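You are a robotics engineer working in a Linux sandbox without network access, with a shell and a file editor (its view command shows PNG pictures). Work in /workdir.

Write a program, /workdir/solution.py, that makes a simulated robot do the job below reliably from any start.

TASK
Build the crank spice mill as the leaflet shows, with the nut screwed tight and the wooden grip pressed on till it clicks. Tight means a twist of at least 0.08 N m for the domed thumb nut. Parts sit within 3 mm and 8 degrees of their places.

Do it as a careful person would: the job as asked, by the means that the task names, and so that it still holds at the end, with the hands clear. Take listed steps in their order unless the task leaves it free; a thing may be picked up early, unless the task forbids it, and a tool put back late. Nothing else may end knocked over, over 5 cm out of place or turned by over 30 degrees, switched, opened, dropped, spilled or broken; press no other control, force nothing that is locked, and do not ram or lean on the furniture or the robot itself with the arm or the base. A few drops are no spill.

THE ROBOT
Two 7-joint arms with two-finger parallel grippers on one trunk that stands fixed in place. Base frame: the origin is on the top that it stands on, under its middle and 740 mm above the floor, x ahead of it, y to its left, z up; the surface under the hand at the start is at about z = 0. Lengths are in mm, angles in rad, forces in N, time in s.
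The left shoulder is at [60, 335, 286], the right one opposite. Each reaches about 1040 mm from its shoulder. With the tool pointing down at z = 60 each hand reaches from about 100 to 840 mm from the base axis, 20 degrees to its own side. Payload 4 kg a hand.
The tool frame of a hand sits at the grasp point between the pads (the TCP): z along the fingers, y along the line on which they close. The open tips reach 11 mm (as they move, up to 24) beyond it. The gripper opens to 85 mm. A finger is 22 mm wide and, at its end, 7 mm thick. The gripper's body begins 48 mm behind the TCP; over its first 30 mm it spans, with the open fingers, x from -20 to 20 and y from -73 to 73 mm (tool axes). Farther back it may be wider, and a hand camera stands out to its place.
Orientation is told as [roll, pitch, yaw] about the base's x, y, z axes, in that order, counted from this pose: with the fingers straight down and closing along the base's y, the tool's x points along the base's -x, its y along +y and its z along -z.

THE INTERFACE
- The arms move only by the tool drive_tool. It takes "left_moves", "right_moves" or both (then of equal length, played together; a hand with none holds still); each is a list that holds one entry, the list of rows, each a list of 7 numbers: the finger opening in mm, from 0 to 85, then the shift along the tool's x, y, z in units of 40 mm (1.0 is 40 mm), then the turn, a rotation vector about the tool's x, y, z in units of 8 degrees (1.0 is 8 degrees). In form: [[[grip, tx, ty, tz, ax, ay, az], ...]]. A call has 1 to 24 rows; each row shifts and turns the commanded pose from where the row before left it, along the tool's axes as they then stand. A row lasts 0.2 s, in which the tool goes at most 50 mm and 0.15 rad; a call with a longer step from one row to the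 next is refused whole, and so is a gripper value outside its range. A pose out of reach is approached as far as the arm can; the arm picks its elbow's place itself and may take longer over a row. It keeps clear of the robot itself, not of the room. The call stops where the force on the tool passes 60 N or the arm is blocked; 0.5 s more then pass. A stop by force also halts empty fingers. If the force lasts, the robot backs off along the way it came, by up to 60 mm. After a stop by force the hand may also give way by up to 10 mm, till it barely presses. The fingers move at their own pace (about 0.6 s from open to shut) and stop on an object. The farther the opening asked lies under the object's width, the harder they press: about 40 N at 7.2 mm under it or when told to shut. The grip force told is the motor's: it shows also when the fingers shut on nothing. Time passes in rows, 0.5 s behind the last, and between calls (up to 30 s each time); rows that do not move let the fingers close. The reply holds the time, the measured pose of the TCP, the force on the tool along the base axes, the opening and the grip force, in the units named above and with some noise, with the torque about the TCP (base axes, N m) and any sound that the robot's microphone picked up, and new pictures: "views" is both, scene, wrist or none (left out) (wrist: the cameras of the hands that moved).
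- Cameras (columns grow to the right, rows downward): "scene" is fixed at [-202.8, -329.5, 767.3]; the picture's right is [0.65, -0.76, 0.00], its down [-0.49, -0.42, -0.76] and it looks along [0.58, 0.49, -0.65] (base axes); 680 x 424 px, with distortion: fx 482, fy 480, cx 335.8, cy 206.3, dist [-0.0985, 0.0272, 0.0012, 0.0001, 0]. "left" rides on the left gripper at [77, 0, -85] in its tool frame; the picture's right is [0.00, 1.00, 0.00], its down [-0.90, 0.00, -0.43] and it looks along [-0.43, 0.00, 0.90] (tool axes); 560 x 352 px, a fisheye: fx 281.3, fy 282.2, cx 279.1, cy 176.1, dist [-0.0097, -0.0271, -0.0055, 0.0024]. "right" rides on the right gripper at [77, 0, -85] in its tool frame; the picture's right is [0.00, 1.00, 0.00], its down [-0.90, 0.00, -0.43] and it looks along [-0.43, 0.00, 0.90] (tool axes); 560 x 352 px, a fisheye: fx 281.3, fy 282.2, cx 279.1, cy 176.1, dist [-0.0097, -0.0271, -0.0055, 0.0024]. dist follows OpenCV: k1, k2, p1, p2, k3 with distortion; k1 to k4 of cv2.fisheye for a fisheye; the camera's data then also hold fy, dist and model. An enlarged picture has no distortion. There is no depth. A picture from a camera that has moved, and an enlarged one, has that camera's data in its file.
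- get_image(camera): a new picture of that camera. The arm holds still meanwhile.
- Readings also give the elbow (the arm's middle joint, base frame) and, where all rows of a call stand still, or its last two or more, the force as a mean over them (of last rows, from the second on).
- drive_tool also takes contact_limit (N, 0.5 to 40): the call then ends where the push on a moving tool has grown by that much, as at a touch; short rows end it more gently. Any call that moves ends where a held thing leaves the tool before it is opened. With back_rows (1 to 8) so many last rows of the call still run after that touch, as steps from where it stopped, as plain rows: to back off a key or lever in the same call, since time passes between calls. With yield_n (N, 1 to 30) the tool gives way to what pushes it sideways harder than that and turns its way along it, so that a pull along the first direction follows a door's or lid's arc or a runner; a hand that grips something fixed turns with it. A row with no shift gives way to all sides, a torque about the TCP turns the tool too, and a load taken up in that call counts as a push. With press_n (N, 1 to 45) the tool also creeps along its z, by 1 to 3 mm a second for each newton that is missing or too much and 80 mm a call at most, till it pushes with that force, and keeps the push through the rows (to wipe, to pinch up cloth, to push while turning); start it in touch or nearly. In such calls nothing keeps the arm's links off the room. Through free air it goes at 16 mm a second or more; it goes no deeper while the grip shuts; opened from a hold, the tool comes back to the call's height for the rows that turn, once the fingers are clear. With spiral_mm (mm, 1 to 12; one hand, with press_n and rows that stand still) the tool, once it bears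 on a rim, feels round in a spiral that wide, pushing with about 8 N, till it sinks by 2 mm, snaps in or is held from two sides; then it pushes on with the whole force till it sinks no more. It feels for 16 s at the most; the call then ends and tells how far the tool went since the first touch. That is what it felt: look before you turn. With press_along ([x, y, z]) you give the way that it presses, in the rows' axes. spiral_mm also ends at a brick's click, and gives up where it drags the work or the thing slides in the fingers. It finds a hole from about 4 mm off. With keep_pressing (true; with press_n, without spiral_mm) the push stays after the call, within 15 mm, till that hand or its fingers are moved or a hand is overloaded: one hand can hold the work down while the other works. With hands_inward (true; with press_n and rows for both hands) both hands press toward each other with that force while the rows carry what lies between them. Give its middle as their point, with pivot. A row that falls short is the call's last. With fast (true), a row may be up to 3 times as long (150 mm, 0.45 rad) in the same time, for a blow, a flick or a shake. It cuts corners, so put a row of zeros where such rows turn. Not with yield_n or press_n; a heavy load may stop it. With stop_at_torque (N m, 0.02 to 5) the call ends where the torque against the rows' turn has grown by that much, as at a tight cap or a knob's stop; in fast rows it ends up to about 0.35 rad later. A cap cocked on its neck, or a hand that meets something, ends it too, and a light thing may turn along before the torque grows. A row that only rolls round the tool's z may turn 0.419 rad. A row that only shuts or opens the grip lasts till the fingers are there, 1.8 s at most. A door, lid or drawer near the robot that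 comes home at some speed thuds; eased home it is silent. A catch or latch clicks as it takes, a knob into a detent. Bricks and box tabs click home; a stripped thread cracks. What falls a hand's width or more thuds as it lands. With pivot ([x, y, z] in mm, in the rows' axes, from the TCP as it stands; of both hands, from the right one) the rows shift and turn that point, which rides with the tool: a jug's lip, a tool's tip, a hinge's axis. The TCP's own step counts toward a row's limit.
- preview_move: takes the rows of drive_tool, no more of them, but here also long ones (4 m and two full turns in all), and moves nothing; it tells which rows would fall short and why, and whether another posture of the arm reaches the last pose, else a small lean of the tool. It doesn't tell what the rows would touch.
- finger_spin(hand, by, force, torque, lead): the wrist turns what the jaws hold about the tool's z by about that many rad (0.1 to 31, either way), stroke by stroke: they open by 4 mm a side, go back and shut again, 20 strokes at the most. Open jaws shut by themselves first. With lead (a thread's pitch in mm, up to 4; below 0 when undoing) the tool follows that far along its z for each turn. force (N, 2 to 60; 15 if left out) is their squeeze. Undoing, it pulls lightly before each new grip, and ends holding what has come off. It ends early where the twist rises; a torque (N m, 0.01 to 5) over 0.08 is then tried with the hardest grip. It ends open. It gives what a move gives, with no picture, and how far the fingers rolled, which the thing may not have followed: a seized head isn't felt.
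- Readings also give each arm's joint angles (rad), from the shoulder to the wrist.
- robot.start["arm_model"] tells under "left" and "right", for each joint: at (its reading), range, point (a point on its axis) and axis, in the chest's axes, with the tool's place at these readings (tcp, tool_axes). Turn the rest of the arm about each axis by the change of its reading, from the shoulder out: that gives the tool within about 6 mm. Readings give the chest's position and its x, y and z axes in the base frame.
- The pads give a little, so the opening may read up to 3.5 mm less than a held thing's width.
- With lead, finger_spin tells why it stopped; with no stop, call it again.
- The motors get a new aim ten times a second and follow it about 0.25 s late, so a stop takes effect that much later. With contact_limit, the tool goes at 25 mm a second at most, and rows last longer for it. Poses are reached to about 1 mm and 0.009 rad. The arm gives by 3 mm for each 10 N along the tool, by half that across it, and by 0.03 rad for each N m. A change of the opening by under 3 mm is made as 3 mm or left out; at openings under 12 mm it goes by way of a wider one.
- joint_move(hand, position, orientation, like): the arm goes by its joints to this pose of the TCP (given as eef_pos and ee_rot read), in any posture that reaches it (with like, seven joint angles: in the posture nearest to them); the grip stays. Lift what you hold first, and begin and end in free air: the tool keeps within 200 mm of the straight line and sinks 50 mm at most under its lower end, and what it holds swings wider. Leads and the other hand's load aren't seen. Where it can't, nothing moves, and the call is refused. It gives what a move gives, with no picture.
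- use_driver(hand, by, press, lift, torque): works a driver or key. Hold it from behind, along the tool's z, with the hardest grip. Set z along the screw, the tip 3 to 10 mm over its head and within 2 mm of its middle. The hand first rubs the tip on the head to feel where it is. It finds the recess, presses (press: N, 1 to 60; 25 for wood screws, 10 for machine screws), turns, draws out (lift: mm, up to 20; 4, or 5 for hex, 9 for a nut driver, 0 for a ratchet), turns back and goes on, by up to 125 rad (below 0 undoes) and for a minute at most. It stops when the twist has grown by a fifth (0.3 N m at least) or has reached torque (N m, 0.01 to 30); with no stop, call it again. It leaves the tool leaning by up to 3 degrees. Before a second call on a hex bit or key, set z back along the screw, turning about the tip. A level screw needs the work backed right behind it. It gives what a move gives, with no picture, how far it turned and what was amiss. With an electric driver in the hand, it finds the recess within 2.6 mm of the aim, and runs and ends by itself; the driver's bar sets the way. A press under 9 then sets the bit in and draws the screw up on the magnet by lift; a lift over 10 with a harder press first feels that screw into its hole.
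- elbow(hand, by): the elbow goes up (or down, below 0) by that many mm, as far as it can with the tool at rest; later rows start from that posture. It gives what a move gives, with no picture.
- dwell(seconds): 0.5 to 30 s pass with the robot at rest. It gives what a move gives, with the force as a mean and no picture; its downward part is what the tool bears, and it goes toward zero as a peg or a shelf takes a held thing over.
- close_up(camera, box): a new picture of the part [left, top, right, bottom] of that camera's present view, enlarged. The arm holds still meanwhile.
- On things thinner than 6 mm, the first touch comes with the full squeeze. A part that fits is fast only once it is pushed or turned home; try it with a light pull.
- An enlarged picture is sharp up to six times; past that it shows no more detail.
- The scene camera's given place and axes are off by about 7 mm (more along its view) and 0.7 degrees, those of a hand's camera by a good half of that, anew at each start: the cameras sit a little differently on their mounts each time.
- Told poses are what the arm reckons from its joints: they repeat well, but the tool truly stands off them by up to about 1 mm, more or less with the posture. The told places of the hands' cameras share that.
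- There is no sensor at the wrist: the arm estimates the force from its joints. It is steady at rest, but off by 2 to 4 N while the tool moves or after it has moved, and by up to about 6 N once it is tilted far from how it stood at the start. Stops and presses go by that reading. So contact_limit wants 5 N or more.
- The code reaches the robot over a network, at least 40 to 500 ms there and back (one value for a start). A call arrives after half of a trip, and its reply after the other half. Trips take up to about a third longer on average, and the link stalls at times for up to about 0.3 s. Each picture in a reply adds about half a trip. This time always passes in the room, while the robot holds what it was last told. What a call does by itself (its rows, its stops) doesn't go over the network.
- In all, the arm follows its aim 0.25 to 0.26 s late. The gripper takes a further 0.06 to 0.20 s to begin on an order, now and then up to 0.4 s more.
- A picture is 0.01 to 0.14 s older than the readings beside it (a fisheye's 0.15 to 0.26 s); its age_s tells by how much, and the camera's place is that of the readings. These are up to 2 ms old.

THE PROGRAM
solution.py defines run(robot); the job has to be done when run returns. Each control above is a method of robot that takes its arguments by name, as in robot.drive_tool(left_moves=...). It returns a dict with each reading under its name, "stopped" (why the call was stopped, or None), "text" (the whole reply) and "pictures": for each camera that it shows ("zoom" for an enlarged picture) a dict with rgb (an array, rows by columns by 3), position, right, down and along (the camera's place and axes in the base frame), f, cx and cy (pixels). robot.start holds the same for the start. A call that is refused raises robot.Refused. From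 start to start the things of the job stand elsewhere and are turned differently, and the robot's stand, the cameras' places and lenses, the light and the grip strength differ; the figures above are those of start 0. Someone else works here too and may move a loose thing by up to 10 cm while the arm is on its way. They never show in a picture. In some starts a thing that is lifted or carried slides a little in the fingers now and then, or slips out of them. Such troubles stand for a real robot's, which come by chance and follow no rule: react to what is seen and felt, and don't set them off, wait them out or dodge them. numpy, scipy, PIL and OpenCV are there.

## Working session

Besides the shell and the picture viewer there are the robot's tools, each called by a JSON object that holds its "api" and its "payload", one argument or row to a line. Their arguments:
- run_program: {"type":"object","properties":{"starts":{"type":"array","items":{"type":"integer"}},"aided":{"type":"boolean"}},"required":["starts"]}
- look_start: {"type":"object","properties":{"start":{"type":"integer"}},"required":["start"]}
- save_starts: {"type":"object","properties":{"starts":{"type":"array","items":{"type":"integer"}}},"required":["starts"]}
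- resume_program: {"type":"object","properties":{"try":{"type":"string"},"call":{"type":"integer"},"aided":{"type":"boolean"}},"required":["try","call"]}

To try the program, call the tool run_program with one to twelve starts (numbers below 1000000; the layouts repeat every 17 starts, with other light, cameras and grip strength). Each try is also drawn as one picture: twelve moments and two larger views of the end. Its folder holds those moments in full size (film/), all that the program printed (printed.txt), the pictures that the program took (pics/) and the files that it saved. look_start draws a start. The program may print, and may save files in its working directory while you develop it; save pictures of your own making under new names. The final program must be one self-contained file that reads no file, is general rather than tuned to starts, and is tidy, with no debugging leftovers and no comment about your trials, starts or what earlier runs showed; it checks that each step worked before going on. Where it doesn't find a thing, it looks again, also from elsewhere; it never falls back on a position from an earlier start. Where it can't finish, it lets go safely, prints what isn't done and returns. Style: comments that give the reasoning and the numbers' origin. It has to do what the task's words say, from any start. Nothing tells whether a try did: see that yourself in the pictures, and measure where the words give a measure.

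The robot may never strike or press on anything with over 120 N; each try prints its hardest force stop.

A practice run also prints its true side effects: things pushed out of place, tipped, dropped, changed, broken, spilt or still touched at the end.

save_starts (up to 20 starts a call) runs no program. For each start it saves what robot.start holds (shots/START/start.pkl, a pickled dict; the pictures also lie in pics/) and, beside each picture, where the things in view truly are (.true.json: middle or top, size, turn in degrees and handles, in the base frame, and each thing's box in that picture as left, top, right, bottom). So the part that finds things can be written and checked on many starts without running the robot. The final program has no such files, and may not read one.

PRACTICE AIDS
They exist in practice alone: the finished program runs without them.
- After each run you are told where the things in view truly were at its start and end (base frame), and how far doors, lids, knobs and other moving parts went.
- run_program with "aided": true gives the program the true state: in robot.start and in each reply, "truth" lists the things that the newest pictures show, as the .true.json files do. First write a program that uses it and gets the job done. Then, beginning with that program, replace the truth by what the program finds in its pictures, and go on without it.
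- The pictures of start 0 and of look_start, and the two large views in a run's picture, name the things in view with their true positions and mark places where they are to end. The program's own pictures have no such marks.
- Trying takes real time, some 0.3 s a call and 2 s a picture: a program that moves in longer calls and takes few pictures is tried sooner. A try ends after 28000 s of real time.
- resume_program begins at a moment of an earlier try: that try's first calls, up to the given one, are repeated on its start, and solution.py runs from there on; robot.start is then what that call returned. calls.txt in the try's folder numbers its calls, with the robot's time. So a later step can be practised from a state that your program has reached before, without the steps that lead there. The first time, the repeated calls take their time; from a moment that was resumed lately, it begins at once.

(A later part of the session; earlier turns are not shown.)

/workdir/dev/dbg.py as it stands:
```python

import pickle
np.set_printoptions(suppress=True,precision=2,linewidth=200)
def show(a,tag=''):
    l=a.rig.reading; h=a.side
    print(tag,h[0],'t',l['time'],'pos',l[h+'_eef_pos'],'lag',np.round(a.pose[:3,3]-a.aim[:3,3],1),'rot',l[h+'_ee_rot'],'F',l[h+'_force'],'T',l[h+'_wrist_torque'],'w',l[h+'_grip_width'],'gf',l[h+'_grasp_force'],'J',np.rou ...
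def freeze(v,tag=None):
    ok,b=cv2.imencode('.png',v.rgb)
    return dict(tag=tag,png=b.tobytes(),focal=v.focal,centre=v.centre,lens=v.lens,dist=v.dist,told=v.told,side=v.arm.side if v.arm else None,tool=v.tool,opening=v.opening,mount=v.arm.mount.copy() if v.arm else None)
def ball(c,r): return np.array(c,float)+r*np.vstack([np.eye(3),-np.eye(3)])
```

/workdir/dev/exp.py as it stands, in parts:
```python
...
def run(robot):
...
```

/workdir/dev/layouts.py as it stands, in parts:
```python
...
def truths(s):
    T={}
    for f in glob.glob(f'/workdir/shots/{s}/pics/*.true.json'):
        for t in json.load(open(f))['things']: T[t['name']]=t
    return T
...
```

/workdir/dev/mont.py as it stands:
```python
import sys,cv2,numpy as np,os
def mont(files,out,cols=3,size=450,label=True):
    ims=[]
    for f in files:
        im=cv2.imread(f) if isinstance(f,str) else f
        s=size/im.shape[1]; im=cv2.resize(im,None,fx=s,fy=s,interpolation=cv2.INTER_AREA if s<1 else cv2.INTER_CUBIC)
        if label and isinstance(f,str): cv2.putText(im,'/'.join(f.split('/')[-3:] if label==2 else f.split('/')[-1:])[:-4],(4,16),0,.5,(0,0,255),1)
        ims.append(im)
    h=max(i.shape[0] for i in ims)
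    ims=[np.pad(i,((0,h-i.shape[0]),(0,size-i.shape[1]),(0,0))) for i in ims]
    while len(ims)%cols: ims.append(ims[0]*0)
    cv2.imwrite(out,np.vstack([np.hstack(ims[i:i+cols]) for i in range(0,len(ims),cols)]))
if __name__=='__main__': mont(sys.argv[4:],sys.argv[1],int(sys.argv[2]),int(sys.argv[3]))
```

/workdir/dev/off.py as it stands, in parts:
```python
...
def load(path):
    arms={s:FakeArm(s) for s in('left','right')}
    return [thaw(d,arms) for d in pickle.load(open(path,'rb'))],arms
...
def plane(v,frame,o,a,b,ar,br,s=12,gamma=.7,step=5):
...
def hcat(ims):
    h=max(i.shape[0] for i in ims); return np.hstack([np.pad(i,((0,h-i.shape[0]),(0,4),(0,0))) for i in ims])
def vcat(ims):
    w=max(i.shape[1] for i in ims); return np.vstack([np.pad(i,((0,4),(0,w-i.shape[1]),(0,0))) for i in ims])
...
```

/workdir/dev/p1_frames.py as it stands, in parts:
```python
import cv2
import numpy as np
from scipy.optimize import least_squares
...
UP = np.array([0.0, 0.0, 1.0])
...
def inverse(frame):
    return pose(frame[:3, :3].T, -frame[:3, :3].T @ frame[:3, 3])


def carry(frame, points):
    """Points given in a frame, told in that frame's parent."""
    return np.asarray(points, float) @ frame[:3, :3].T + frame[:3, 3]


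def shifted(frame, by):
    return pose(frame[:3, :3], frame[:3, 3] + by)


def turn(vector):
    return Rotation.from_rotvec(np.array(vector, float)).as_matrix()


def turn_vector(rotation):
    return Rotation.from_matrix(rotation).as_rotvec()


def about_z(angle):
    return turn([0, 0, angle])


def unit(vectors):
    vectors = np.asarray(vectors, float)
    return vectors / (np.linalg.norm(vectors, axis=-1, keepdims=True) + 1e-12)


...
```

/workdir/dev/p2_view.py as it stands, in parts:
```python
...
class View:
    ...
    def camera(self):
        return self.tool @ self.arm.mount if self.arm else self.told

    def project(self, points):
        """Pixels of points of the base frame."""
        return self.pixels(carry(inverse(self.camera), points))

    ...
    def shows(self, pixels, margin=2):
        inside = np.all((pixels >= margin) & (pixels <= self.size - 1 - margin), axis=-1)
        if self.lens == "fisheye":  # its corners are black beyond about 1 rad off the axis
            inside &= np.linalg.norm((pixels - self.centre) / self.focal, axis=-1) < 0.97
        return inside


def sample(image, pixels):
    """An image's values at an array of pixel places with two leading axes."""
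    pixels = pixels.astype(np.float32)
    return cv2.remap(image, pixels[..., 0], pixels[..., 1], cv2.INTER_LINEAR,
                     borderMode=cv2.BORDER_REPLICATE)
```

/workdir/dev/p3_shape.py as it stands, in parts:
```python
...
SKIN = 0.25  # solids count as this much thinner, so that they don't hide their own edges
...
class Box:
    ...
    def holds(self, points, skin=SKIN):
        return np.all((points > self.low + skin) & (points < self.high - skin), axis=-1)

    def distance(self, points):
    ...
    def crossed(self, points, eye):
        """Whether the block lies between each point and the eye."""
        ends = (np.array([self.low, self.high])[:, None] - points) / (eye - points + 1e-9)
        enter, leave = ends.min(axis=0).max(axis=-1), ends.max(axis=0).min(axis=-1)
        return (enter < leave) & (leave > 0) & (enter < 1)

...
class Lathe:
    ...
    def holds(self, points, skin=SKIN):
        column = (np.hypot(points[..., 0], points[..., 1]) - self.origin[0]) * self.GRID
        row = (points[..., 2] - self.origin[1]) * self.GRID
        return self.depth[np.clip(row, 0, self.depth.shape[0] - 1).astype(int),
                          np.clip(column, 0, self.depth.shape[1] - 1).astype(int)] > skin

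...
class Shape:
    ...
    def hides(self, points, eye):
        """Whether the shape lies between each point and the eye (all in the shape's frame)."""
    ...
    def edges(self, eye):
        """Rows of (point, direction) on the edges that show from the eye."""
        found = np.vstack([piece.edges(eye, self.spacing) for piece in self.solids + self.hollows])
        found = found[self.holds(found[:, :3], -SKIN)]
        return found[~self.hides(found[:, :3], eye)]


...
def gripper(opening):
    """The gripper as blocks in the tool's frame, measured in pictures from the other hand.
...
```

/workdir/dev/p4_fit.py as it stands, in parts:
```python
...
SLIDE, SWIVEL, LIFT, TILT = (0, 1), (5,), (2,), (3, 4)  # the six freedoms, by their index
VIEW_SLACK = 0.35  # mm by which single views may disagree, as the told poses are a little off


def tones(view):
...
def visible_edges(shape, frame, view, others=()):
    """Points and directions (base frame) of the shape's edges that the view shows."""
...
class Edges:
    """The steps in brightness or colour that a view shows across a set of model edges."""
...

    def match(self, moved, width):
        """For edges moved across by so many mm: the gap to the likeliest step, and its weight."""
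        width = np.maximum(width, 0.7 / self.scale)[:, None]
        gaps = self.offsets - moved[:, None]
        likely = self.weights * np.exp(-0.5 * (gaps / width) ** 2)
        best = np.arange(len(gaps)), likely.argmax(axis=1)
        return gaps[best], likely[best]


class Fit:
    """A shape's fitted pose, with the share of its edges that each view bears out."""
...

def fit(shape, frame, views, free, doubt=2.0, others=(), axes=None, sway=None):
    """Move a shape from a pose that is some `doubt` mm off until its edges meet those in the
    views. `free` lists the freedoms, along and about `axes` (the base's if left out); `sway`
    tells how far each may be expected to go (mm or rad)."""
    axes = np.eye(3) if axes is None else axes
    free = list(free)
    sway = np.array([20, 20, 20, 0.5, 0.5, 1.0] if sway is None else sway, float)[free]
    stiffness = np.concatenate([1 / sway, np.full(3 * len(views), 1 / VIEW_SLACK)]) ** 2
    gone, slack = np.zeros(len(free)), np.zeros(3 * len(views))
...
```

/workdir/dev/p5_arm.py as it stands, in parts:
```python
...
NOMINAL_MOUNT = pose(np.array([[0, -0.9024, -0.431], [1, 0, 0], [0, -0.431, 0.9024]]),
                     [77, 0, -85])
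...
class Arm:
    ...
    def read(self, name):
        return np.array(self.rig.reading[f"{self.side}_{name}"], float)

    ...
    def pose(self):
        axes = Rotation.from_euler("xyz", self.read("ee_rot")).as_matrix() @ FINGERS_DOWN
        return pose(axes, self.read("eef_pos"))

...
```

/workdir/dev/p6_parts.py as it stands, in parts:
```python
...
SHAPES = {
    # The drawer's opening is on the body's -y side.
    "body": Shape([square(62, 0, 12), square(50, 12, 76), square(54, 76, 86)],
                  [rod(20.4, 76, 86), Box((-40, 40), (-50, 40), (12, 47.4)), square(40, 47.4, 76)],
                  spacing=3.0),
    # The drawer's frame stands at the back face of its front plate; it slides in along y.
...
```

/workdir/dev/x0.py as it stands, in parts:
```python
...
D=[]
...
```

```bash
cd /workdir; cat > /tmp/s.py <<'E'
exec(open('/workdir/dev/off.py').read())
V,arms=load(glob.glob('/workdir/runs/*_start22')[0]+'/D.pkl')
ims=[v.rgb[:,:,::-1] for v in V if v.tag=='survey']; print(len(ims))
ims=[cv2.resize(i,(400,251),interpolation=cv2.INTER_AREA) for i in ims][:16]
cv2.imwrite('/tmp/a.png',np.vstack([np.hstack(ims[i:i+4]) for i in range(0,16,4)]))
E
python3 /tmp/s.py
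```

```text
16
```

View /tmp/a.png

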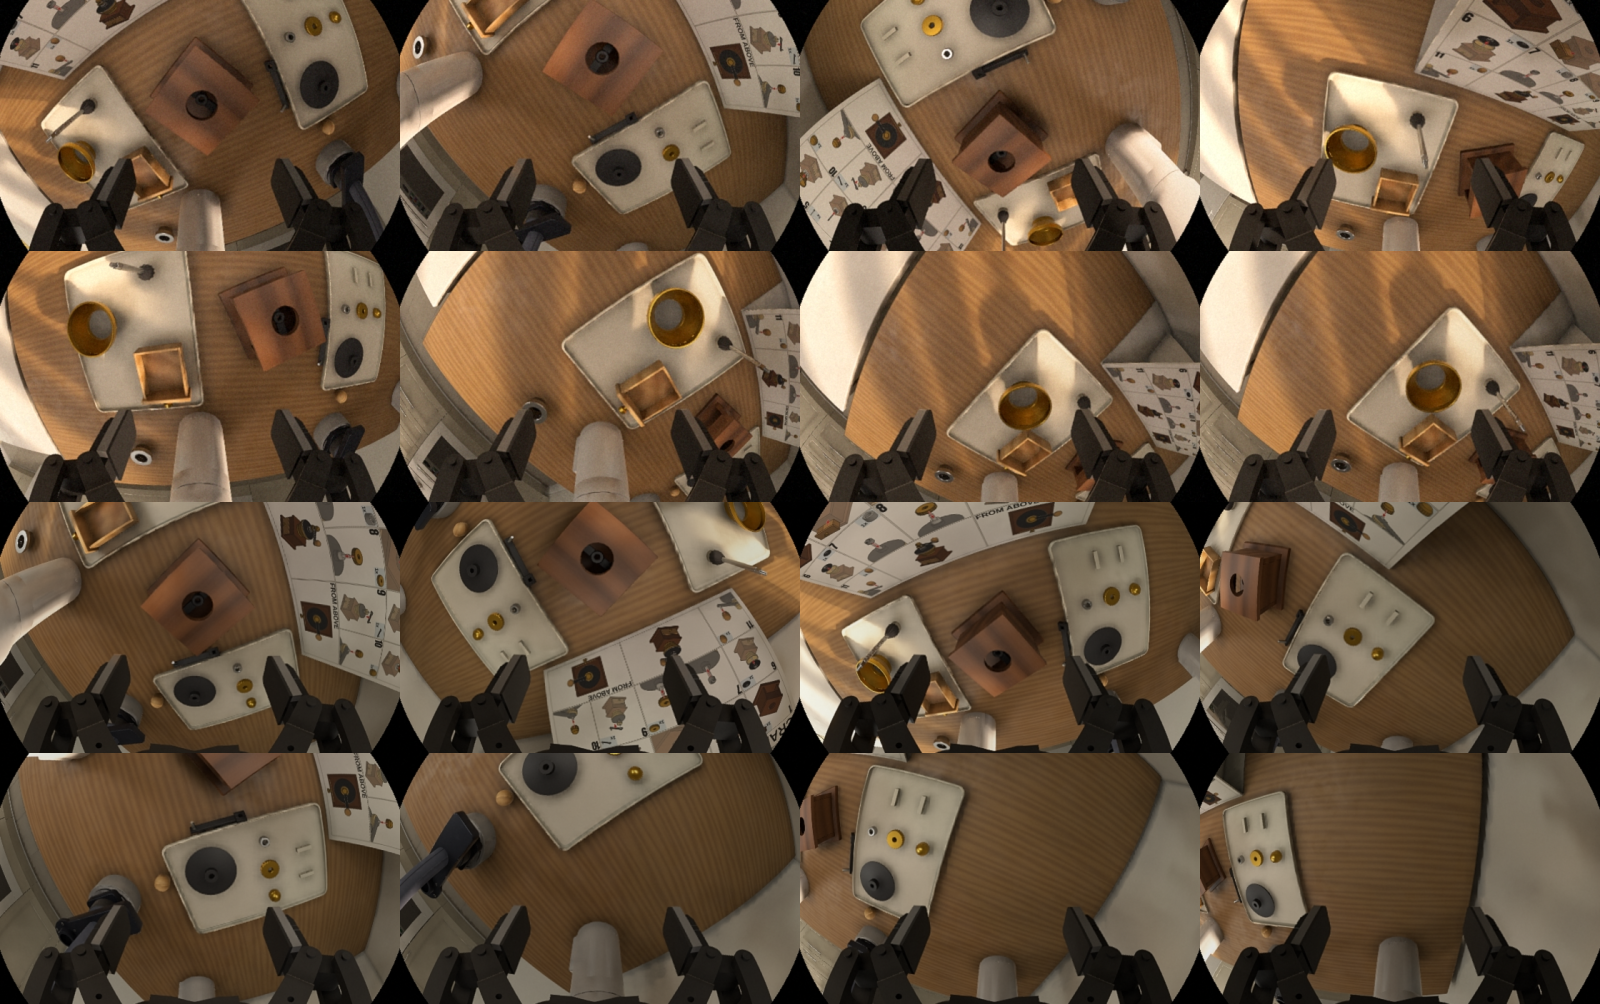

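```bash
cd /workdir; python3 - <<'E'
s=open('dev/p4_fit.py').read()
i=s.index('def fit(shape')
s=s[:i]+'''def fit(shape, frame, views, free, doubt=2.0, others=(), axes=None, sway=None, calibrate=()):
    """Move a shape from a pose that is some `doubt` mm off until its edges meet those in the
    views. `free` lists the freedoms, along and about `axes` (the base's if left out); `sway`
    tells how far each may be expected to go (mm or rad). The camera mounts of the arms in
    `calibrate` are fitted as well."""
    axes = np.eye(3) if axes is None else axes
    free = list(free)
    sway = np.array([20, 20, 20, 0.5, 0.5, 1.0] if sway is None else sway, float)[free]
    # The unknowns: the freedoms, six for each mount, and a small shift of each view.
    mounts = {arm: len(free) + 6 * k + np.arange(6) for k, arm in enumerate(calibrate)}
    kept = len(free) + 6 * len(mounts)
    stiffness = np.concatenate([sway, np.tile(MOUNT_SWAY, len(mounts)),
                                np.full(3 * len(views), VIEW_SLACK)]) ** -2.0
    total = np.zeros(len(stiffness))
    widths = [max(doubt * 0.55 ** k, shape.grain) for k in range(9)
              if doubt * 0.55 ** (k - 1) > shape.grain] + [shape.grain]
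    shares, counts = [], []
    for width in widths:
        pivot = carry(frame, shape.middle)
        sets = []
        for k, view in enumerate(views):
            points, directions = visible_edges(shape, frame, view, others)
            if len(points) < 6:
                continue
            edges = Edges(view, points, directions, 3.5 * width + 1)
            effect = np.zeros((len(points), len(stiffness)))
            effect[:, :len(free)] = edges.rates(pivot, axes)[:, free]
            if view.arm in mounts:
                effect[:, mounts[view.arm]] = -edges.rates(view.camera[:3, 3], view.camera[:3, :3])
            effect[:, kept + 3 * k:kept + 3 * k + 3] = edges.rate * (len(views) > 1)
            sets.append((edges, effect))
        taken = total * (np.arange(len(total)) < kept)  # what frame and mounts already hold
        for _ in range(6):
            normal, pull = np.diag(stiffness), -stiffness * total
            shares, counts = [], []
            for edges, effect in sets:
                gaps, weights = edges.match(effect @ (total - taken), width)
                shares.append(np.mean(weights))
                counts.append(len(weights))
                # Neighbouring points share their errors: about four count as one.
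                weights = weights / (4 * np.maximum(width, 0.7 / edges.scale) ** 2)
                normal = normal + effect.T @ (effect * weights[:, None])
                pull = pull + effect.T @ (gaps * weights)
            total = total + np.linalg.solve(normal, pull)
        change, step = total - taken, np.zeros(6)
        step[free] = change[:len(free)]
        frame = pose(turn(axes @ step[3:]), pivot + axes @ step[:3]) @ shifted(frame, -pivot)
        for arm, columns in mounts.items():
            arm.mount = arm.mount @ pose(turn(change[columns[3:]]), change[columns[:3]])
    return Fit(frame, shares, counts)


'''
s=s.replace('''VIEW_SLACK = 0.35  # mm by which single views may disagree, as the told poses are a little off
''','''VIEW_SLACK = 0.35  # mm by which single views may disagree, as the told poses are a little off
MOUNT_SWAY = (5, 5, 5, 0.01, 0.01, 0.01)  # a hand camera's told place is off by 4 mm, 0.4 degrees
''')
s=s.replace('''    def match(self, moved, width):''','''    def rates(self, pivot, axes):
        """How far each edge moves across itself for a shift along, and a turn about, the axes."""
        return np.hstack([self.rate @ axes, np.cross(self.points - pivot, self.rate) @ axes])

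    def match(self, moved, width):''')
open('dev/p4_fit.py','w').write(s)
E
cat >> dev/off.py <<'E'
NAMES={'body':'mill body','drawer':'grounds drawer','ring burr':'ring burr','spindle':'burr spindle','hopper':'brass hopper','cover':'hopper cover','collar':'spacer collar','setting ring':'setting ring','crank':'crank arm','nut':'domed thumb nut','grip':'crank grip','burr tray':'burr tray','crank tray':'crank tray','leaflet':'leaflet'}
def true_frame(name,t):
    R=about_z(np.radians(t['yaw'])); sh=SHAPES[name]
    return pose(R,np.array(t['centre'])-R@sh.middle)
def survey_data(s):
    d=glob.glob(f'/workdir/runs/0[12]*_start{s}')[0]; V,arms=load(d+'/D.pkl'); T=pickle.load(open(d+'/T.pkl','rb'))
    from layouts import truths
    T={**{k:v for k,v in truths(s%17).items()},**T}
    return V,arms,{n:T[k] for n,k in NAMES.items()}
E
cat > /tmp/cal.py <<'E'
exec(open('/workdir/dev/off.py').read())
rng=np.random.default_rng(0); M={}
for s in range(17,34):
    V,arms,T=survey_data(s); F0=true_frame('body',T['body']); F0[2,3]=0; C=[v for v in V if v.tag=='cal']; res=[]
    for trial in range(2):
        for a in arms.values(): a.mount=NOMINAL_MOUNT.copy()
        F=pose(about_z(rng.normal()*.04*trial)@F0[:3,:3],F0[:3,3]+trial*np.r_[rng.normal(size=2)*4,0]); t=time.time()
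        f=fit(SHAPES['body'],F,C,SLIDE+SWIVEL,9,calibrate=list(arms.values()))
        res.append(np.concatenate([np.r_[d[:3,3],turn_vector(d[:3,:3])*1000] for a in arms.values() for d in[inverse(NOMINAL_MOUNT)@a.mount]]))
    M[s]={k:a.mount for k,a in arms.items()}
    print(s,len(C),'err',f.frame[:2,3]-F0[:2,3],'share %.2f min %.2f'%(f.share,f.shares.min()),np.round(res[1],1),'diff %.2f'%np.abs(res[0]-res[1]).max(),'%.1fs'%(time.time()-t))
pickle.dump(M,open('/tmp/M.pkl','wb'))
E
python3 /tmp/cal.py
```

```text
17 12 err [ 0.49 -0.47] share 0.64 min 0.55 [-3.4  0.5 -9.9  2.5  1.4 -1.6  1.9 -0.3  1.9 -3.5  7.3  2. ] diff 0.09 4.2s
18 12 err [-0.44 -0.11] share 0.59 min 0.50 [-3.5 -1.3  0.8 -9.  -3.7 -2.7 -3.   0.3 -2.5  7.  11.5  0.3] diff 0.01 4.4s
19 12 err [-0.06  0.64] share 0.63 min 0.51 [-2.8 -3.2 -4.3 -9.7  2.6  7.3  0.5 -4.2 -9.4 -0.9 -7.1  6.1] diff 0.02 4.5s
20 12 err [-0.39 -0.33] share 0.65 min 0.55 [ 0.1  4.1 -2.  -4.3  5.3  4.2  0.7 -1.2 -4.1 -0.9  4.   7.2] diff 0.05 4.2s
21 12 err [0.14 0.1 ] share 0.65 min 0.52 [ 1.7  2.3  1.7  0.8 -0.1 10.3 -4.8 -3.9  1.9 10.6 -0.8  8.6] diff 1.54 4.3s
22 12 err [-0.31 -0.41] share 0.63 min 0.56 [-3.   0.7  3.3  1.4 -0.4  1.2  2.3  3.5  0.3  2.7 -2.5 -5.1] diff 0.01 4.1s
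23 12 err [0.02 0.55] share 0.65 min 0.53 [-1.1 -2.9 -4.1 -1.6 -1.6 -2.4 -3.1 -1.7 -5.8 -7.2  6.2  3.9] diff 0.01 4.3s
24 12 err [-0.05 -0.48] share 0.61 min 0.48 [ 0.3 -3.5  2.5 -5.6 -1.6 -2.5 -3.3 -0.1 -3.9  6.1 -1.5  2.1] diff 0.01 4.3s
25 12 err [ 0.63 -0.22] share 0.62 min 0.52 [-1.3  1.2 -5.4 -5.2 -2.8 -2.5 -1.   4.4 -8.   0.   7.  -4.3] diff 0.01 4.3s
26 12 err [-0.35  0.01] share 0.64 min 0.55 [ 4.9 -1.1  5.4 -0.6 -9.2 10.1 -0.3  2.   2.1 -5.4  2.8  1.2] diff 0.02 4.1s
27 12 err [0.18 0.23] share 0.58 min 0.50 [ 2.7 -0.2 10.1  1.2 -3.9  1.6 -1.   3.4  7.5 -4.9  1.5 -6.2] diff 0.04 4.2s
28 12 err [-0.09  0.08] share 0.59 min 0.51 [-2.2 -2.9  6.9  1.4 -1.6 -5.6  3.5 -2.   2.5 -8.2 -1.4 -2.6] diff 0.36 4.4s
29 12 err [0.23 0.2 ] share 0.62 min 0.49 [  3.6  -0.4  -4.1   4.1   0.8  -3.5  -0.3  -1.6  -0.5  -4.4 -13.3  -6.2] diff 0.16 4.3s
30 12 err [-0.81  0.8 ] share 0.65 min 0.52 [-0.1 -0.1  0.6 -6.3  1.7 -2.2  3.2 -0.  -9.2 -7.5 10.5 -1.1] diff 0.01 4.4s
31 12 err [ 0.15 -0.3 ] share 0.64 min 0.57 [-2.2 -0.8 10.3 -6.   0.2  7.4  0.8 -2.3 -2.  -8.5 -0.6 -3.1] diff 0.31 4.4s
32 12 err [-0.32  0.12] share 0.62 min 0.52 [  3.   -6.6  -2.3 -10.8   2.3  -9.7  -1.4  -5.5  -0.1   7.5   1.7   2.5] diff 0.92 4.4s
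33 12 err [-0.3 -0.3] share 0.60 min 0.47 [ 1.5 -4.3  3.1  0.9 -0.5 -1.2  3.4 -1.8  3.2  0.   2.1 -2.4] diff 0.03 4.6s
```

```bash
cd /workdir; cat > /tmp/cal.py <<'E'
exec(open('/workdir/dev/off.py').read())
rng=np.random.default_rng(0); M={}; COL={}
def surface_colour(shape,frame,v):
    eye=carry(inverse(frame),v.camera[:3,3]); P=shape.cloud[::max(1,len(shape.cloud)//150)]; P=P[~shape.hides(P,eye)]
    P=carry(frame,P); px=v.project(P); k=v.shows(px)
    loc=carry(inverse(v.tool),P)
    for b in gripper(v.opening)[3:]: k&=~b.crossed(loc,v.arm.mount[:3,3])
    if k.mean()<.9: return None
    return np.median(sample(v.rgb,px[k][None])[0],0)
for s in range(17,34):
    V,arms,T=survey_data(s); F0=true_frame('body',T['body']); F0[2,3]=0; C=[v for v in V if v.tag=='cal']; res=[]
    for trial in range(2):
        for a in arms.values(): a.mount=NOMINAL_MOUNT.copy()
        F=pose(about_z(rng.normal()*.04*trial)@F0[:3,:3],F0[:3,3]+trial*np.r_[rng.normal(size=2)*4,0]); t=time.time()
        for d in(9,2): f=fit(SHAPES['body'],F,C,SLIDE+SWIVEL,d,calibrate=list(arms.values())); F=f.frame
        res.append(np.concatenate([np.r_[d[:3,3],turn_vector(d[:3,:3])*1000] for a in arms.values() for d in[inverse(NOMINAL_MOUNT)@a.mount]]))
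    M[s]={k:a.mount for k,a in arms.items()}
    S=[v for v in V if v.tag=='survey']
    sc=[(lambda g:(g.share-.25)*g.count)(fit(SHAPES['body'],F@pose(about_z(k*np.pi/2)),C+S,(),.5)) for k in range(4)]
    print(s,'share %.2f min %.2f'%(f.share,f.shares.min()),'diff %.2f'%np.abs(res[0]-res[1]).max(),np.round(np.array(sc)-np.median(sc)))
    for n in NAMES:
        if n=='leaflet' or (n=='crank' and T[n]['tilt']>8): continue
        Fn=true_frame(n,T[n])
        for v in S:
            if np.hypot(*(v.camera[:2,3]-Fn[:2,3]))<260:
                c=surface_colour(SHAPES[n],Fn,v)
                if c is not None: COL.setdefault(n,[]).append(np.r_[c,np.median(v.rgb[20:200,150:410].reshape(-1,3),0),s])
    for v in S:
        for p in ([150,F0[1,3],0],):
            px=v.project(np.array(p)+np.c_[rng.uniform(-30,30,(50,2)),np.zeros(50)])
            if v.shows(px).all() and px[:,1].max()<220: COL.setdefault('table',[]).append(np.r_[np.median(sample(v.rgb,px[None])[0],0),np.median(v.rgb[20:200,150:410].reshape(-1,3),0),s])
pickle.dump(M,open('/tmp/M.pkl','wb')); pickle.dump(COL,open('/tmp/COL.pkl','wb'))
for n,c in COL.items():
    c=np.array(c); L=np.log(c[:,:3]+5); q=lambda x:np.round(np.percentile(x,[1,10,50,90,99]),2)
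    print(f'{n:13s}',len(c),'g',q(L[:,1]),'r-g',q(L[:,0]-L[:,1]),'g-b',q(L[:,1]-L[:,2]))
E
python3 /tmp/cal.py; cp /tmp/M.pkl dev/M.pkl
```

```text
Still running in the background as job /tmp/bash_jobs.1000/5947d40f75fa (pid 3666).
```

```bash
cat /tmp/bash_jobs.1000/5947d40f75fa/stdout /tmp/bash_jobs.1000/5947d40f75fa/stderr; cat /tmp/bash_jobs.1000/5947d40f75fa/rc; ps aux --sort=-%cpu | head -4 | cut -c1-160
```

```text
17 share 0.62 min 0.54 diff 0.01 [ 19. -19.  29. -46.]
18 share 0.58 min 0.50 diff 0.03 [ 83.  18. -72. -18.]
19 share 0.63 min 0.50 diff 0.01 [-12.  23.  12. -26.]
20 share 0.65 min 0.56 diff 0.02 [ 53.  25. -25. -69.]
21 share 0.65 min 0.54 diff 0.03 [ 40.  25. -25. -35.]
22 share 0.63 min 0.56 diff 0.02 [-11. -12.  11.  22.]
23 share 0.65 min 0.53 diff 2.41 [  2. -29.  28.  -2.]
24 share 0.61 min 0.48 diff 0.00 [  7. -25.  52.  -7.]
25 share 0.62 min 0.52 diff 0.01 [126.  21. -59. -21.]
26 share 0.64 min 0.55 diff 0.01 [118.   4. -23.  -4.]
27 share 0.58 min 0.50 diff 0.07 [114.   0. -14.  -0.]
28 share 0.58 min 0.52 diff 2.68 [ 22.  13. -44. -13.]
29 share 0.62 min 0.50 diff 0.08 [ 40.  31. -40. -31.]
30 share 0.65 min 0.53 diff 0.01 [ 1. -1. 42. -9.]
31 share 0.64 min 0.57 diff 0.00 [ -1.   1.   6. -44.]
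32 share 0.62 min 0.54 diff 0.24 [ 57. -70.   9.  -9.]
33 share 0.60 min 0.47 diff 0.04 [ 19. -63. -19.  67.]
body          122 g [3.64 3.87 4.19 4.45 4.61] r-g [0.03 0.1  0.36 0.44 0.53] g-b [0.04 0.1  0.33 0.44 0.54]
drawer        54 g [4.3  4.39 4.57 4.75 4.88] r-g [0.25 0.28 0.32 0.39 0.42] g-b [0.38 0.43 0.49 0.56 0.61]
ring burr     41 g [4.42 4.56 4.7  4.94 5.1 ] r-g [0.03 0.04 0.09 0.15 0.23] g-b [0.07 0.09 0.15 0.18 0.25]
spindle       67 g [4.39 4.61 4.83 4.98 5.07] r-g [0.06 0.09 0.15 0.21 0.29] g-b [0.13 0.17 0.23 0.33 0.39]
hopper        60 g [4.16 4.23 4.41 4.54 4.59] r-g [0.2  0.27 0.32 0.4  0.42] g-b [0.69 0.77 0.88 1.06 1.13]
cover         120 g [3.59 3.89 4.19 4.38 4.6 ] r-g [0.   0.03 0.07 0.13 0.17] g-b [0.03 0.04 0.07 0.11 0.13]
collar        158 g [4.32 4.63 4.87 5.09 5.23] r-g [0.02 0.05 0.09 0.14 0.17] g-b [0.07 0.1  0.14 0.18 0.2 ]
setting ring  133 g [4.1  4.38 4.65 5.17 5.34] r-g [0.08 0.17 0.29 0.34 0.4 ] g-b [0.33 0.65 0.97 1.07 1.16]
nut           95 g [4.29 4.44 4.71 4.89 5.01] r-g [0.19 0.21 0.26 0.31 0.34] g-b [0.45 0.52 0.65 0.79 0.89]
grip          49 g [4.4  4.54 4.74 4.98 5.16] r-g [0.16 0.19 0.29 0.34 0.38] g-b [0.32 0.34 0.42 0.54 0.56]
burr tray     58 g [4.77 4.88 5.01 5.21 5.28] r-g [0.06 0.08 0.11 0.18 0.21] g-b [0.14 0.16 0.2  0.24 0.26]
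crank tray    99 g [4.76 4.9  5.2  5.37 5.48] r-g [0.03 0.05 0.09 0.13 0.17] g-b [0.12 0.13 0.16 0.19 0.22]
table         85 g [4.27 4.47 4.79 5.01 5.26] r-g [0.21 0.24 0.3  0.34 0.38] g-b [0.28 0.35 0.43 0.5  0.53]
crank         64 g [3.73 4.   4.35 4.67 4.89] r-g [0.06 0.08 0.14 0.22 0.31] g-b [0.07 0.1  0.17 0.25 0.32]
0
USER       PID %CPU %MEM    VSZ   RSS TTY      STAT START   TIME COMMAND
root      3362  0.5  0.0      0     0 ?        I    20:36   0:06 [kdamond.0]
root         1  0.2  0.3  65016 13196 ?        S<Ll 16:58   0:38 /process_api --firecracker-init --addr 0.0.0.0:2024 --max-ws-buffer-size 32768 --block-local-co
```

```bash
cd /workdir; cp /tmp/M.pkl dev/M.pkl; python3 - <<'E'
s=open('dev/p3_shape.py').read()
s=s.replace('''        found = np.vstack([piece.edges(eye, self.spacing) for piece in self.solids + self.hollows])
        found = found[self.holds(found[:, :3], -SKIN)]
        return found[~self.hides(found[:, :3], eye)]
''','''        return self.edges_from(tuple(np.round(eye / 5) * 5 + 0.1))  # 5 mm change next to nothing

    @functools.lru_cache(maxsize=400)
    def edges_from(self, eye):
        eye = np.array(eye)
        found = np.vstack([piece.edges(eye, self.spacing) for piece in self.solids + self.hollows])
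        found = found[self.holds(found[:, :3], -SKIN) & ~self.holds(found[:, :3])]
        return found[~self.hides(found[:, :3], eye)]
''')
s=s.replace('''        return np.all((points > self.low + skin) & (points < self.high - skin), axis=-1)
''','''        inside = np.abs(points - (self.low + self.high) / 2) < (self.high - self.low) / 2 - skin
        return inside[..., 0] & inside[..., 1] & inside[..., 2]
''')
open('dev/p3_shape.py','w').write(s)
s=open('dev/p1_frames.py').read()
s=s.replace('import cv2\n','import functools\nimport itertools\n\nimport cv2\n',1)
open('dev/p1_frames.py','w').write(s)
s=open('dev/off.py').read()
s+='''def calibrated(s):
    V,arms,T=survey_data(s); M=pickle.load(open('/workdir/dev/M.pkl','rb'))[s]
    for k,a in arms.items(): a.mount=M[k]
    return V,arms,T
'''
open('dev/off.py','w').write(s)
E
cat > /tmp/s.py <<'E'
exec(open('/workdir/dev/off.py').read())
rows=[]
for s in(19,22,24,30,33):
    V,arms,T=calibrated(s); F=true_frame('body',T['body']); F[2,3]=0; ims=[]
    for k in range(4):
        Fk=F@pose(about_z(k*np.pi/2))
        def q(v):
            e=carry(inverse(Fk),v.camera[:3,3])-[0,-50,30]; return -unit(e)[1]*v.shows(v.project(carry(Fk,[0,-50,30])))*(v.project(carry(Fk,[0,-50,30]))[1]<230 or v.tag=='cal')
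        for v in sorted([v for v in V if v.arm],key=q)[-2:]:
            im=plane(v,Fk,[0,-50,0],[1,0,0],UP,(-62,62),(0,86),1.55,step=500); cv2.putText(im,'%d %.2f'%(k,q(v)),(2,12),0,.45,(0,255,0),1); ims.append(im)
    rows.append(hcat(ims))
cv2.imwrite('/tmp/a.png',vcat(rows))
import cProfile,pstats
C=[v for v in V if v.tag=='cal']
cProfile.run("fit(SHAPES['body'],F,C,SLIDE+SWIVEL,9,calibrate=list(arms.values()))",'/tmp/prof'); pstats.Stats('/tmp/prof').sort_stats('tottime').print_stats(6)
E
OMP_NUM_THREADS=1 python3 /tmp/s.py | tail -14
```

```text
         256933 function calls in 1.489 seconds

   Ordered by: internal time
   List reduced from 191 to 6 due to restriction <6>

   ncalls  tottime  percall  cumtime  percall filename:lineno(function)
      285    0.295    0.001    0.295    0.001 /workdir/dev/p3_shape.py:28(holds)
     8983    0.162    0.000    0.162    0.000 {method 'reduce' of 'numpy.ufunc' objects}
      324    0.155    0.000    0.155    0.000 {remap}
      108    0.098    0.001    0.535    0.005 /workdir/dev/p4_fit.py:37(__init__)
       19    0.084    0.004    0.435    0.023 /workdir/dev/p3_shape.py:144(hides)
        1    0.071    0.071    1.489    1.489 /workdir/dev/p4_fit.py:82(fit)
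```

View /tmp/a.png

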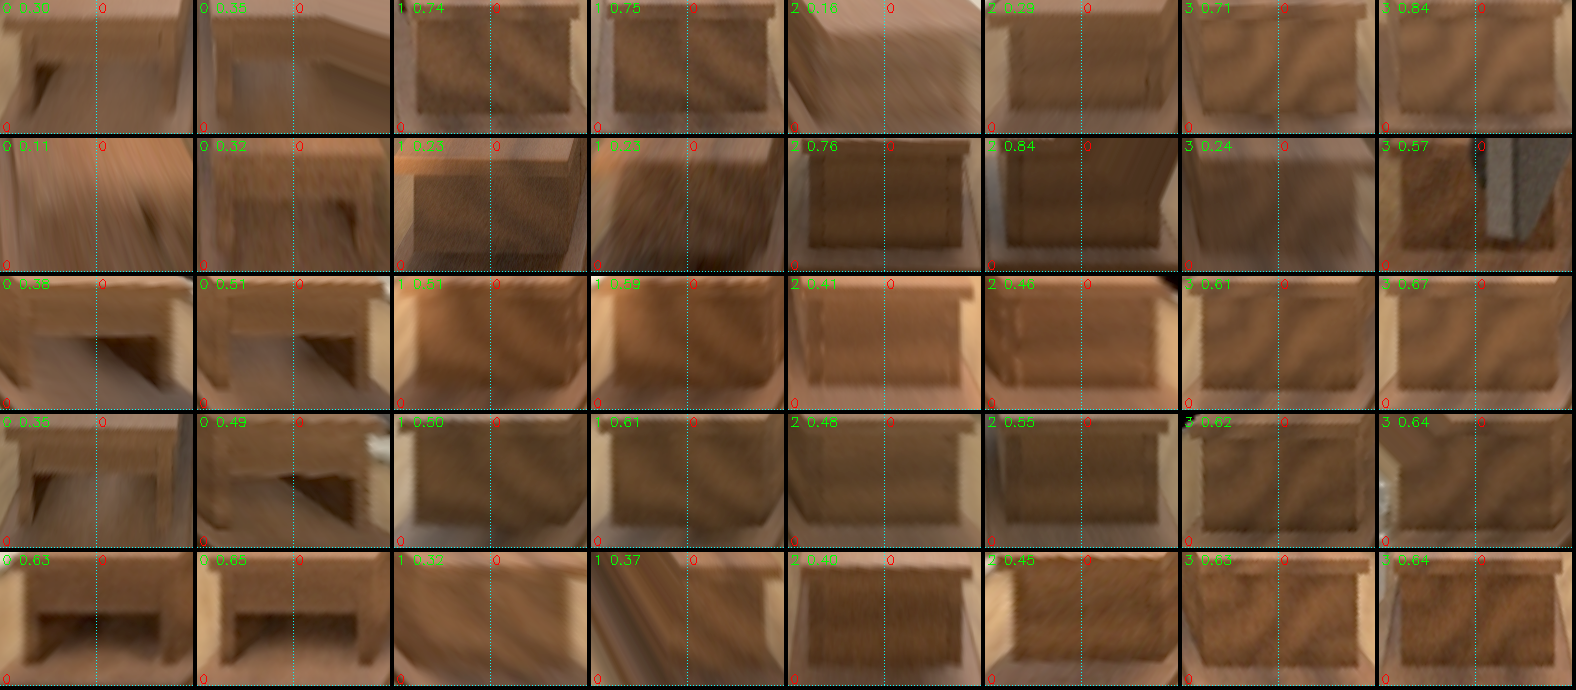

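```bash
cd /workdir; ls; ls dev; wc -l dev/*.py; cat dev/mk.sh; cat dev/p1_frames.py dev/p2_view.py
```

```text
dev
pics
runs
shots
solution.py
start0
M.pkl
ba.py
base0.py
dbg.py
exp.py
layouts.py
mk.sh
models0.py
mont.py
off.py
old
p1_frames.py
p2_view.py
p3_shape.py
p4_fit.py
p5_arm.py
p6_parts.py
pr.sh
sheet.py
x0.py
   64 dev/ba.py
   55 dev/base0.py
   10 dev/dbg.py
   30 dev/exp.py
   24 dev/layouts.py
   12 dev/models0.py
   13 dev/mont.py
   60 dev/off.py
  102 dev/p1_frames.py
   75 dev/p2_view.py
  187 dev/p3_shape.py
  133 dev/p4_fit.py
  202 dev/p5_arm.py
   63 dev/p6_parts.py
   10 dev/sheet.py
   52 dev/x0.py
 1092 total
cd /workdir; cat dev/p[0-9]*_*.py dev/dbg.py dev/x0.py dev/exp.py > solution.py; python3 -c "import ast;ast.parse(open('solution.py').read())"
import functools
import itertools

import cv2
import numpy as np
from scipy.optimize import least_squares
from scipy.spatial.transform import Rotation

# ======================================================================================
# Frames. A pose is a 4 x 4 matrix; lengths are in mm and angles in rad.
# ======================================================================================

UP = np.array([0.0, 0.0, 1.0])
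FINGERS_DOWN = np.diag([-1.0, 1.0, -1.0])  # the tool's axes at roll = pitch = yaw = 0


class Trouble(Exception):
    """A step didn't work out. The text says what was seen or felt."""


def pose(rotation=None, place=(0, 0, 0)):
    matrix = np.eye(4)
    if rotation is not None:
        matrix[:3, :3] = rotation
    matrix[:3, 3] = place
    return matrix


def inverse(frame):
    return pose(frame[:3, :3].T, -frame[:3, :3].T @ frame[:3, 3])


def carry(frame, points):
    """Points given in a frame, told in that frame's parent."""
    return np.asarray(points, float) @ frame[:3, :3].T + frame[:3, 3]


def shifted(frame, by):
    return pose(frame[:3, :3], frame[:3, 3] + by)


def turn(vector):
    return Rotation.from_rotvec(np.array(vector, float)).as_matrix()


def turn_vector(rotation):
    return Rotation.from_matrix(rotation).as_rotvec()


def about_z(angle):
    return turn([0, 0, angle])


def unit(vectors):
    vectors = np.asarray(vectors, float)
    return vectors / (np.linalg.norm(vectors, axis=-1, keepdims=True) + 1e-12)


def wrap(angle, period=2 * np.pi):
    return (angle + period / 2) % period - period / 2


def heading(vector):
    return np.arctan2(vector[1], vector[0])


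def level(angle):
    """The level unit vector with that heading."""
    return np.array([np.cos(angle), np.sin(angle), 0.0])


def angle_between(a, b):
    return np.arctan2(np.linalg.norm(np.cross(a, b)), np.dot(a, b))


def angle_about(axis, a, b):
    """The signed angle from direction a to direction b, both square to the axis."""
    return np.arctan2(np.cross(a, b) @ axis, np.dot(a, b))


def turn_onto(a, b):
    """The shortest turn that takes direction a to direction b."""
    return turn(unit(np.cross(a, b)) * angle_between(a, b))


def downward(yaw, lean=0.0):
    """Tool axes with the fingers down, then leant about the line on which they close.
    A lean below 0 swings the fingertips ahead, away from the camera's side."""
    return about_z(yaw) @ turn([0, lean, 0]) @ FINGERS_DOWN


def blend(a, b, share):
    between = turn_vector(a[:3, :3].T @ b[:3, :3])
    return pose(a[:3, :3] @ turn(share * between), a[:3, 3] + share * (b[:3, 3] - a[:3, 3]))


def gap(a, b):
    """How far two poses are apart, as (mm, rad)."""
    return (np.linalg.norm(a[:3, 3] - b[:3, 3]),
            np.linalg.norm(turn_vector(a[:3, :3].T @ b[:3, :3])))


# ======================================================================================
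# Pictures
# ======================================================================================

def told_camera(picture):
    axes = np.stack([picture["right"], picture["down"], picture["along"]], axis=1)
    return pose(Rotation.from_matrix(axes).as_matrix(), picture["position"])


class View:
    """A picture with its lens and its place. A hand camera's place is reckoned from the
    tool's pose and the arm's mount, so that a later calibration improves old views too."""

    def __init__(self, picture, arm=None):
        self.rgb = np.ascontiguousarray(picture["rgb"])
        self.focal = np.array([picture["f"], picture.get("fy", picture["f"])], float)
        self.centre = np.array([picture["cx"], picture["cy"]], float)
        self.lens = picture.get("model")
        self.dist = picture.get("dist")
        self.size = np.array(self.rgb.shape[1::-1])
        self.told = told_camera(picture)
        self.arm = arm
        self.tool = arm.pose if arm else None
        self.opening = arm.width if arm else None

    @property
    def camera(self):
        return self.tool @ self.arm.mount if self.arm else self.told

    def project(self, points):
        """Pixels of points of the base frame."""
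        return self.pixels(carry(inverse(self.camera), points))

    def pixels(self, points):
        """Pixels of points of the camera's frame, by OpenCV's lens models."""
        across, depth = points[..., :2], points[..., 2:]
        if self.lens == "fisheye":
            radius = np.linalg.norm(across, axis=-1, keepdims=True) + 1e-9
            angle = np.minimum(np.arctan2(radius, depth), 1.5)
            flat = across / radius * angle * np.polyval([*self.dist[::-1], 1], angle ** 2)
        else:
            flat = across / np.maximum(depth, 1e-3)
            if self.lens:
                k1, k2, p1, p2, k3 = self.dist
                x, y = flat[..., :1], flat[..., 1:]
                r2 = x * x + y * y
                skew = np.concatenate([2 * p1 * x * y + p2 * (r2 + 2 * x * x),
                                       2 * p2 * x * y + p1 * (r2 + 2 * y * y)], axis=-1)
                flat = flat * np.polyval([k3, k2, k1, 1], r2) + skew
        return flat * self.focal + self.centre

    def rays(self, pixels):
        """Unit rays in the camera's frame, for a fisheye or an enlarged picture."""
        flat = (np.asarray(pixels, float) - self.centre) / self.focal
        if self.lens != "fisheye":
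            return unit(np.concatenate([flat, np.ones_like(flat[..., :1])], axis=-1))
        radius = angle = np.linalg.norm(flat, axis=-1, keepdims=True) + 1e-9
        for _ in range(10):
            angle = radius / np.polyval([*self.dist[::-1], 1], angle ** 2)
        return np.concatenate([flat / radius * np.sin(angle), np.cos(angle)], axis=-1)

    def shows(self, pixels, margin=2):
        inside = np.all((pixels >= margin) & (pixels <= self.size - 1 - margin), axis=-1)
        if self.lens == "fisheye":  # its corners are black beyond about 1 rad off the axis
            inside &= np.linalg.norm((pixels - self.centre) / self.focal, axis=-1) < 0.97
        return inside


def sample(image, pixels):
    """An image's values at an array of pixel places with two leading axes."""
    pixels = pixels.astype(np.float32)
    return cv2.remap(image, pixels[..., 0], pixels[..., 1], cv2.INTER_LINEAR,
                     borderMode=cv2.BORDER_REPLICATE)
```

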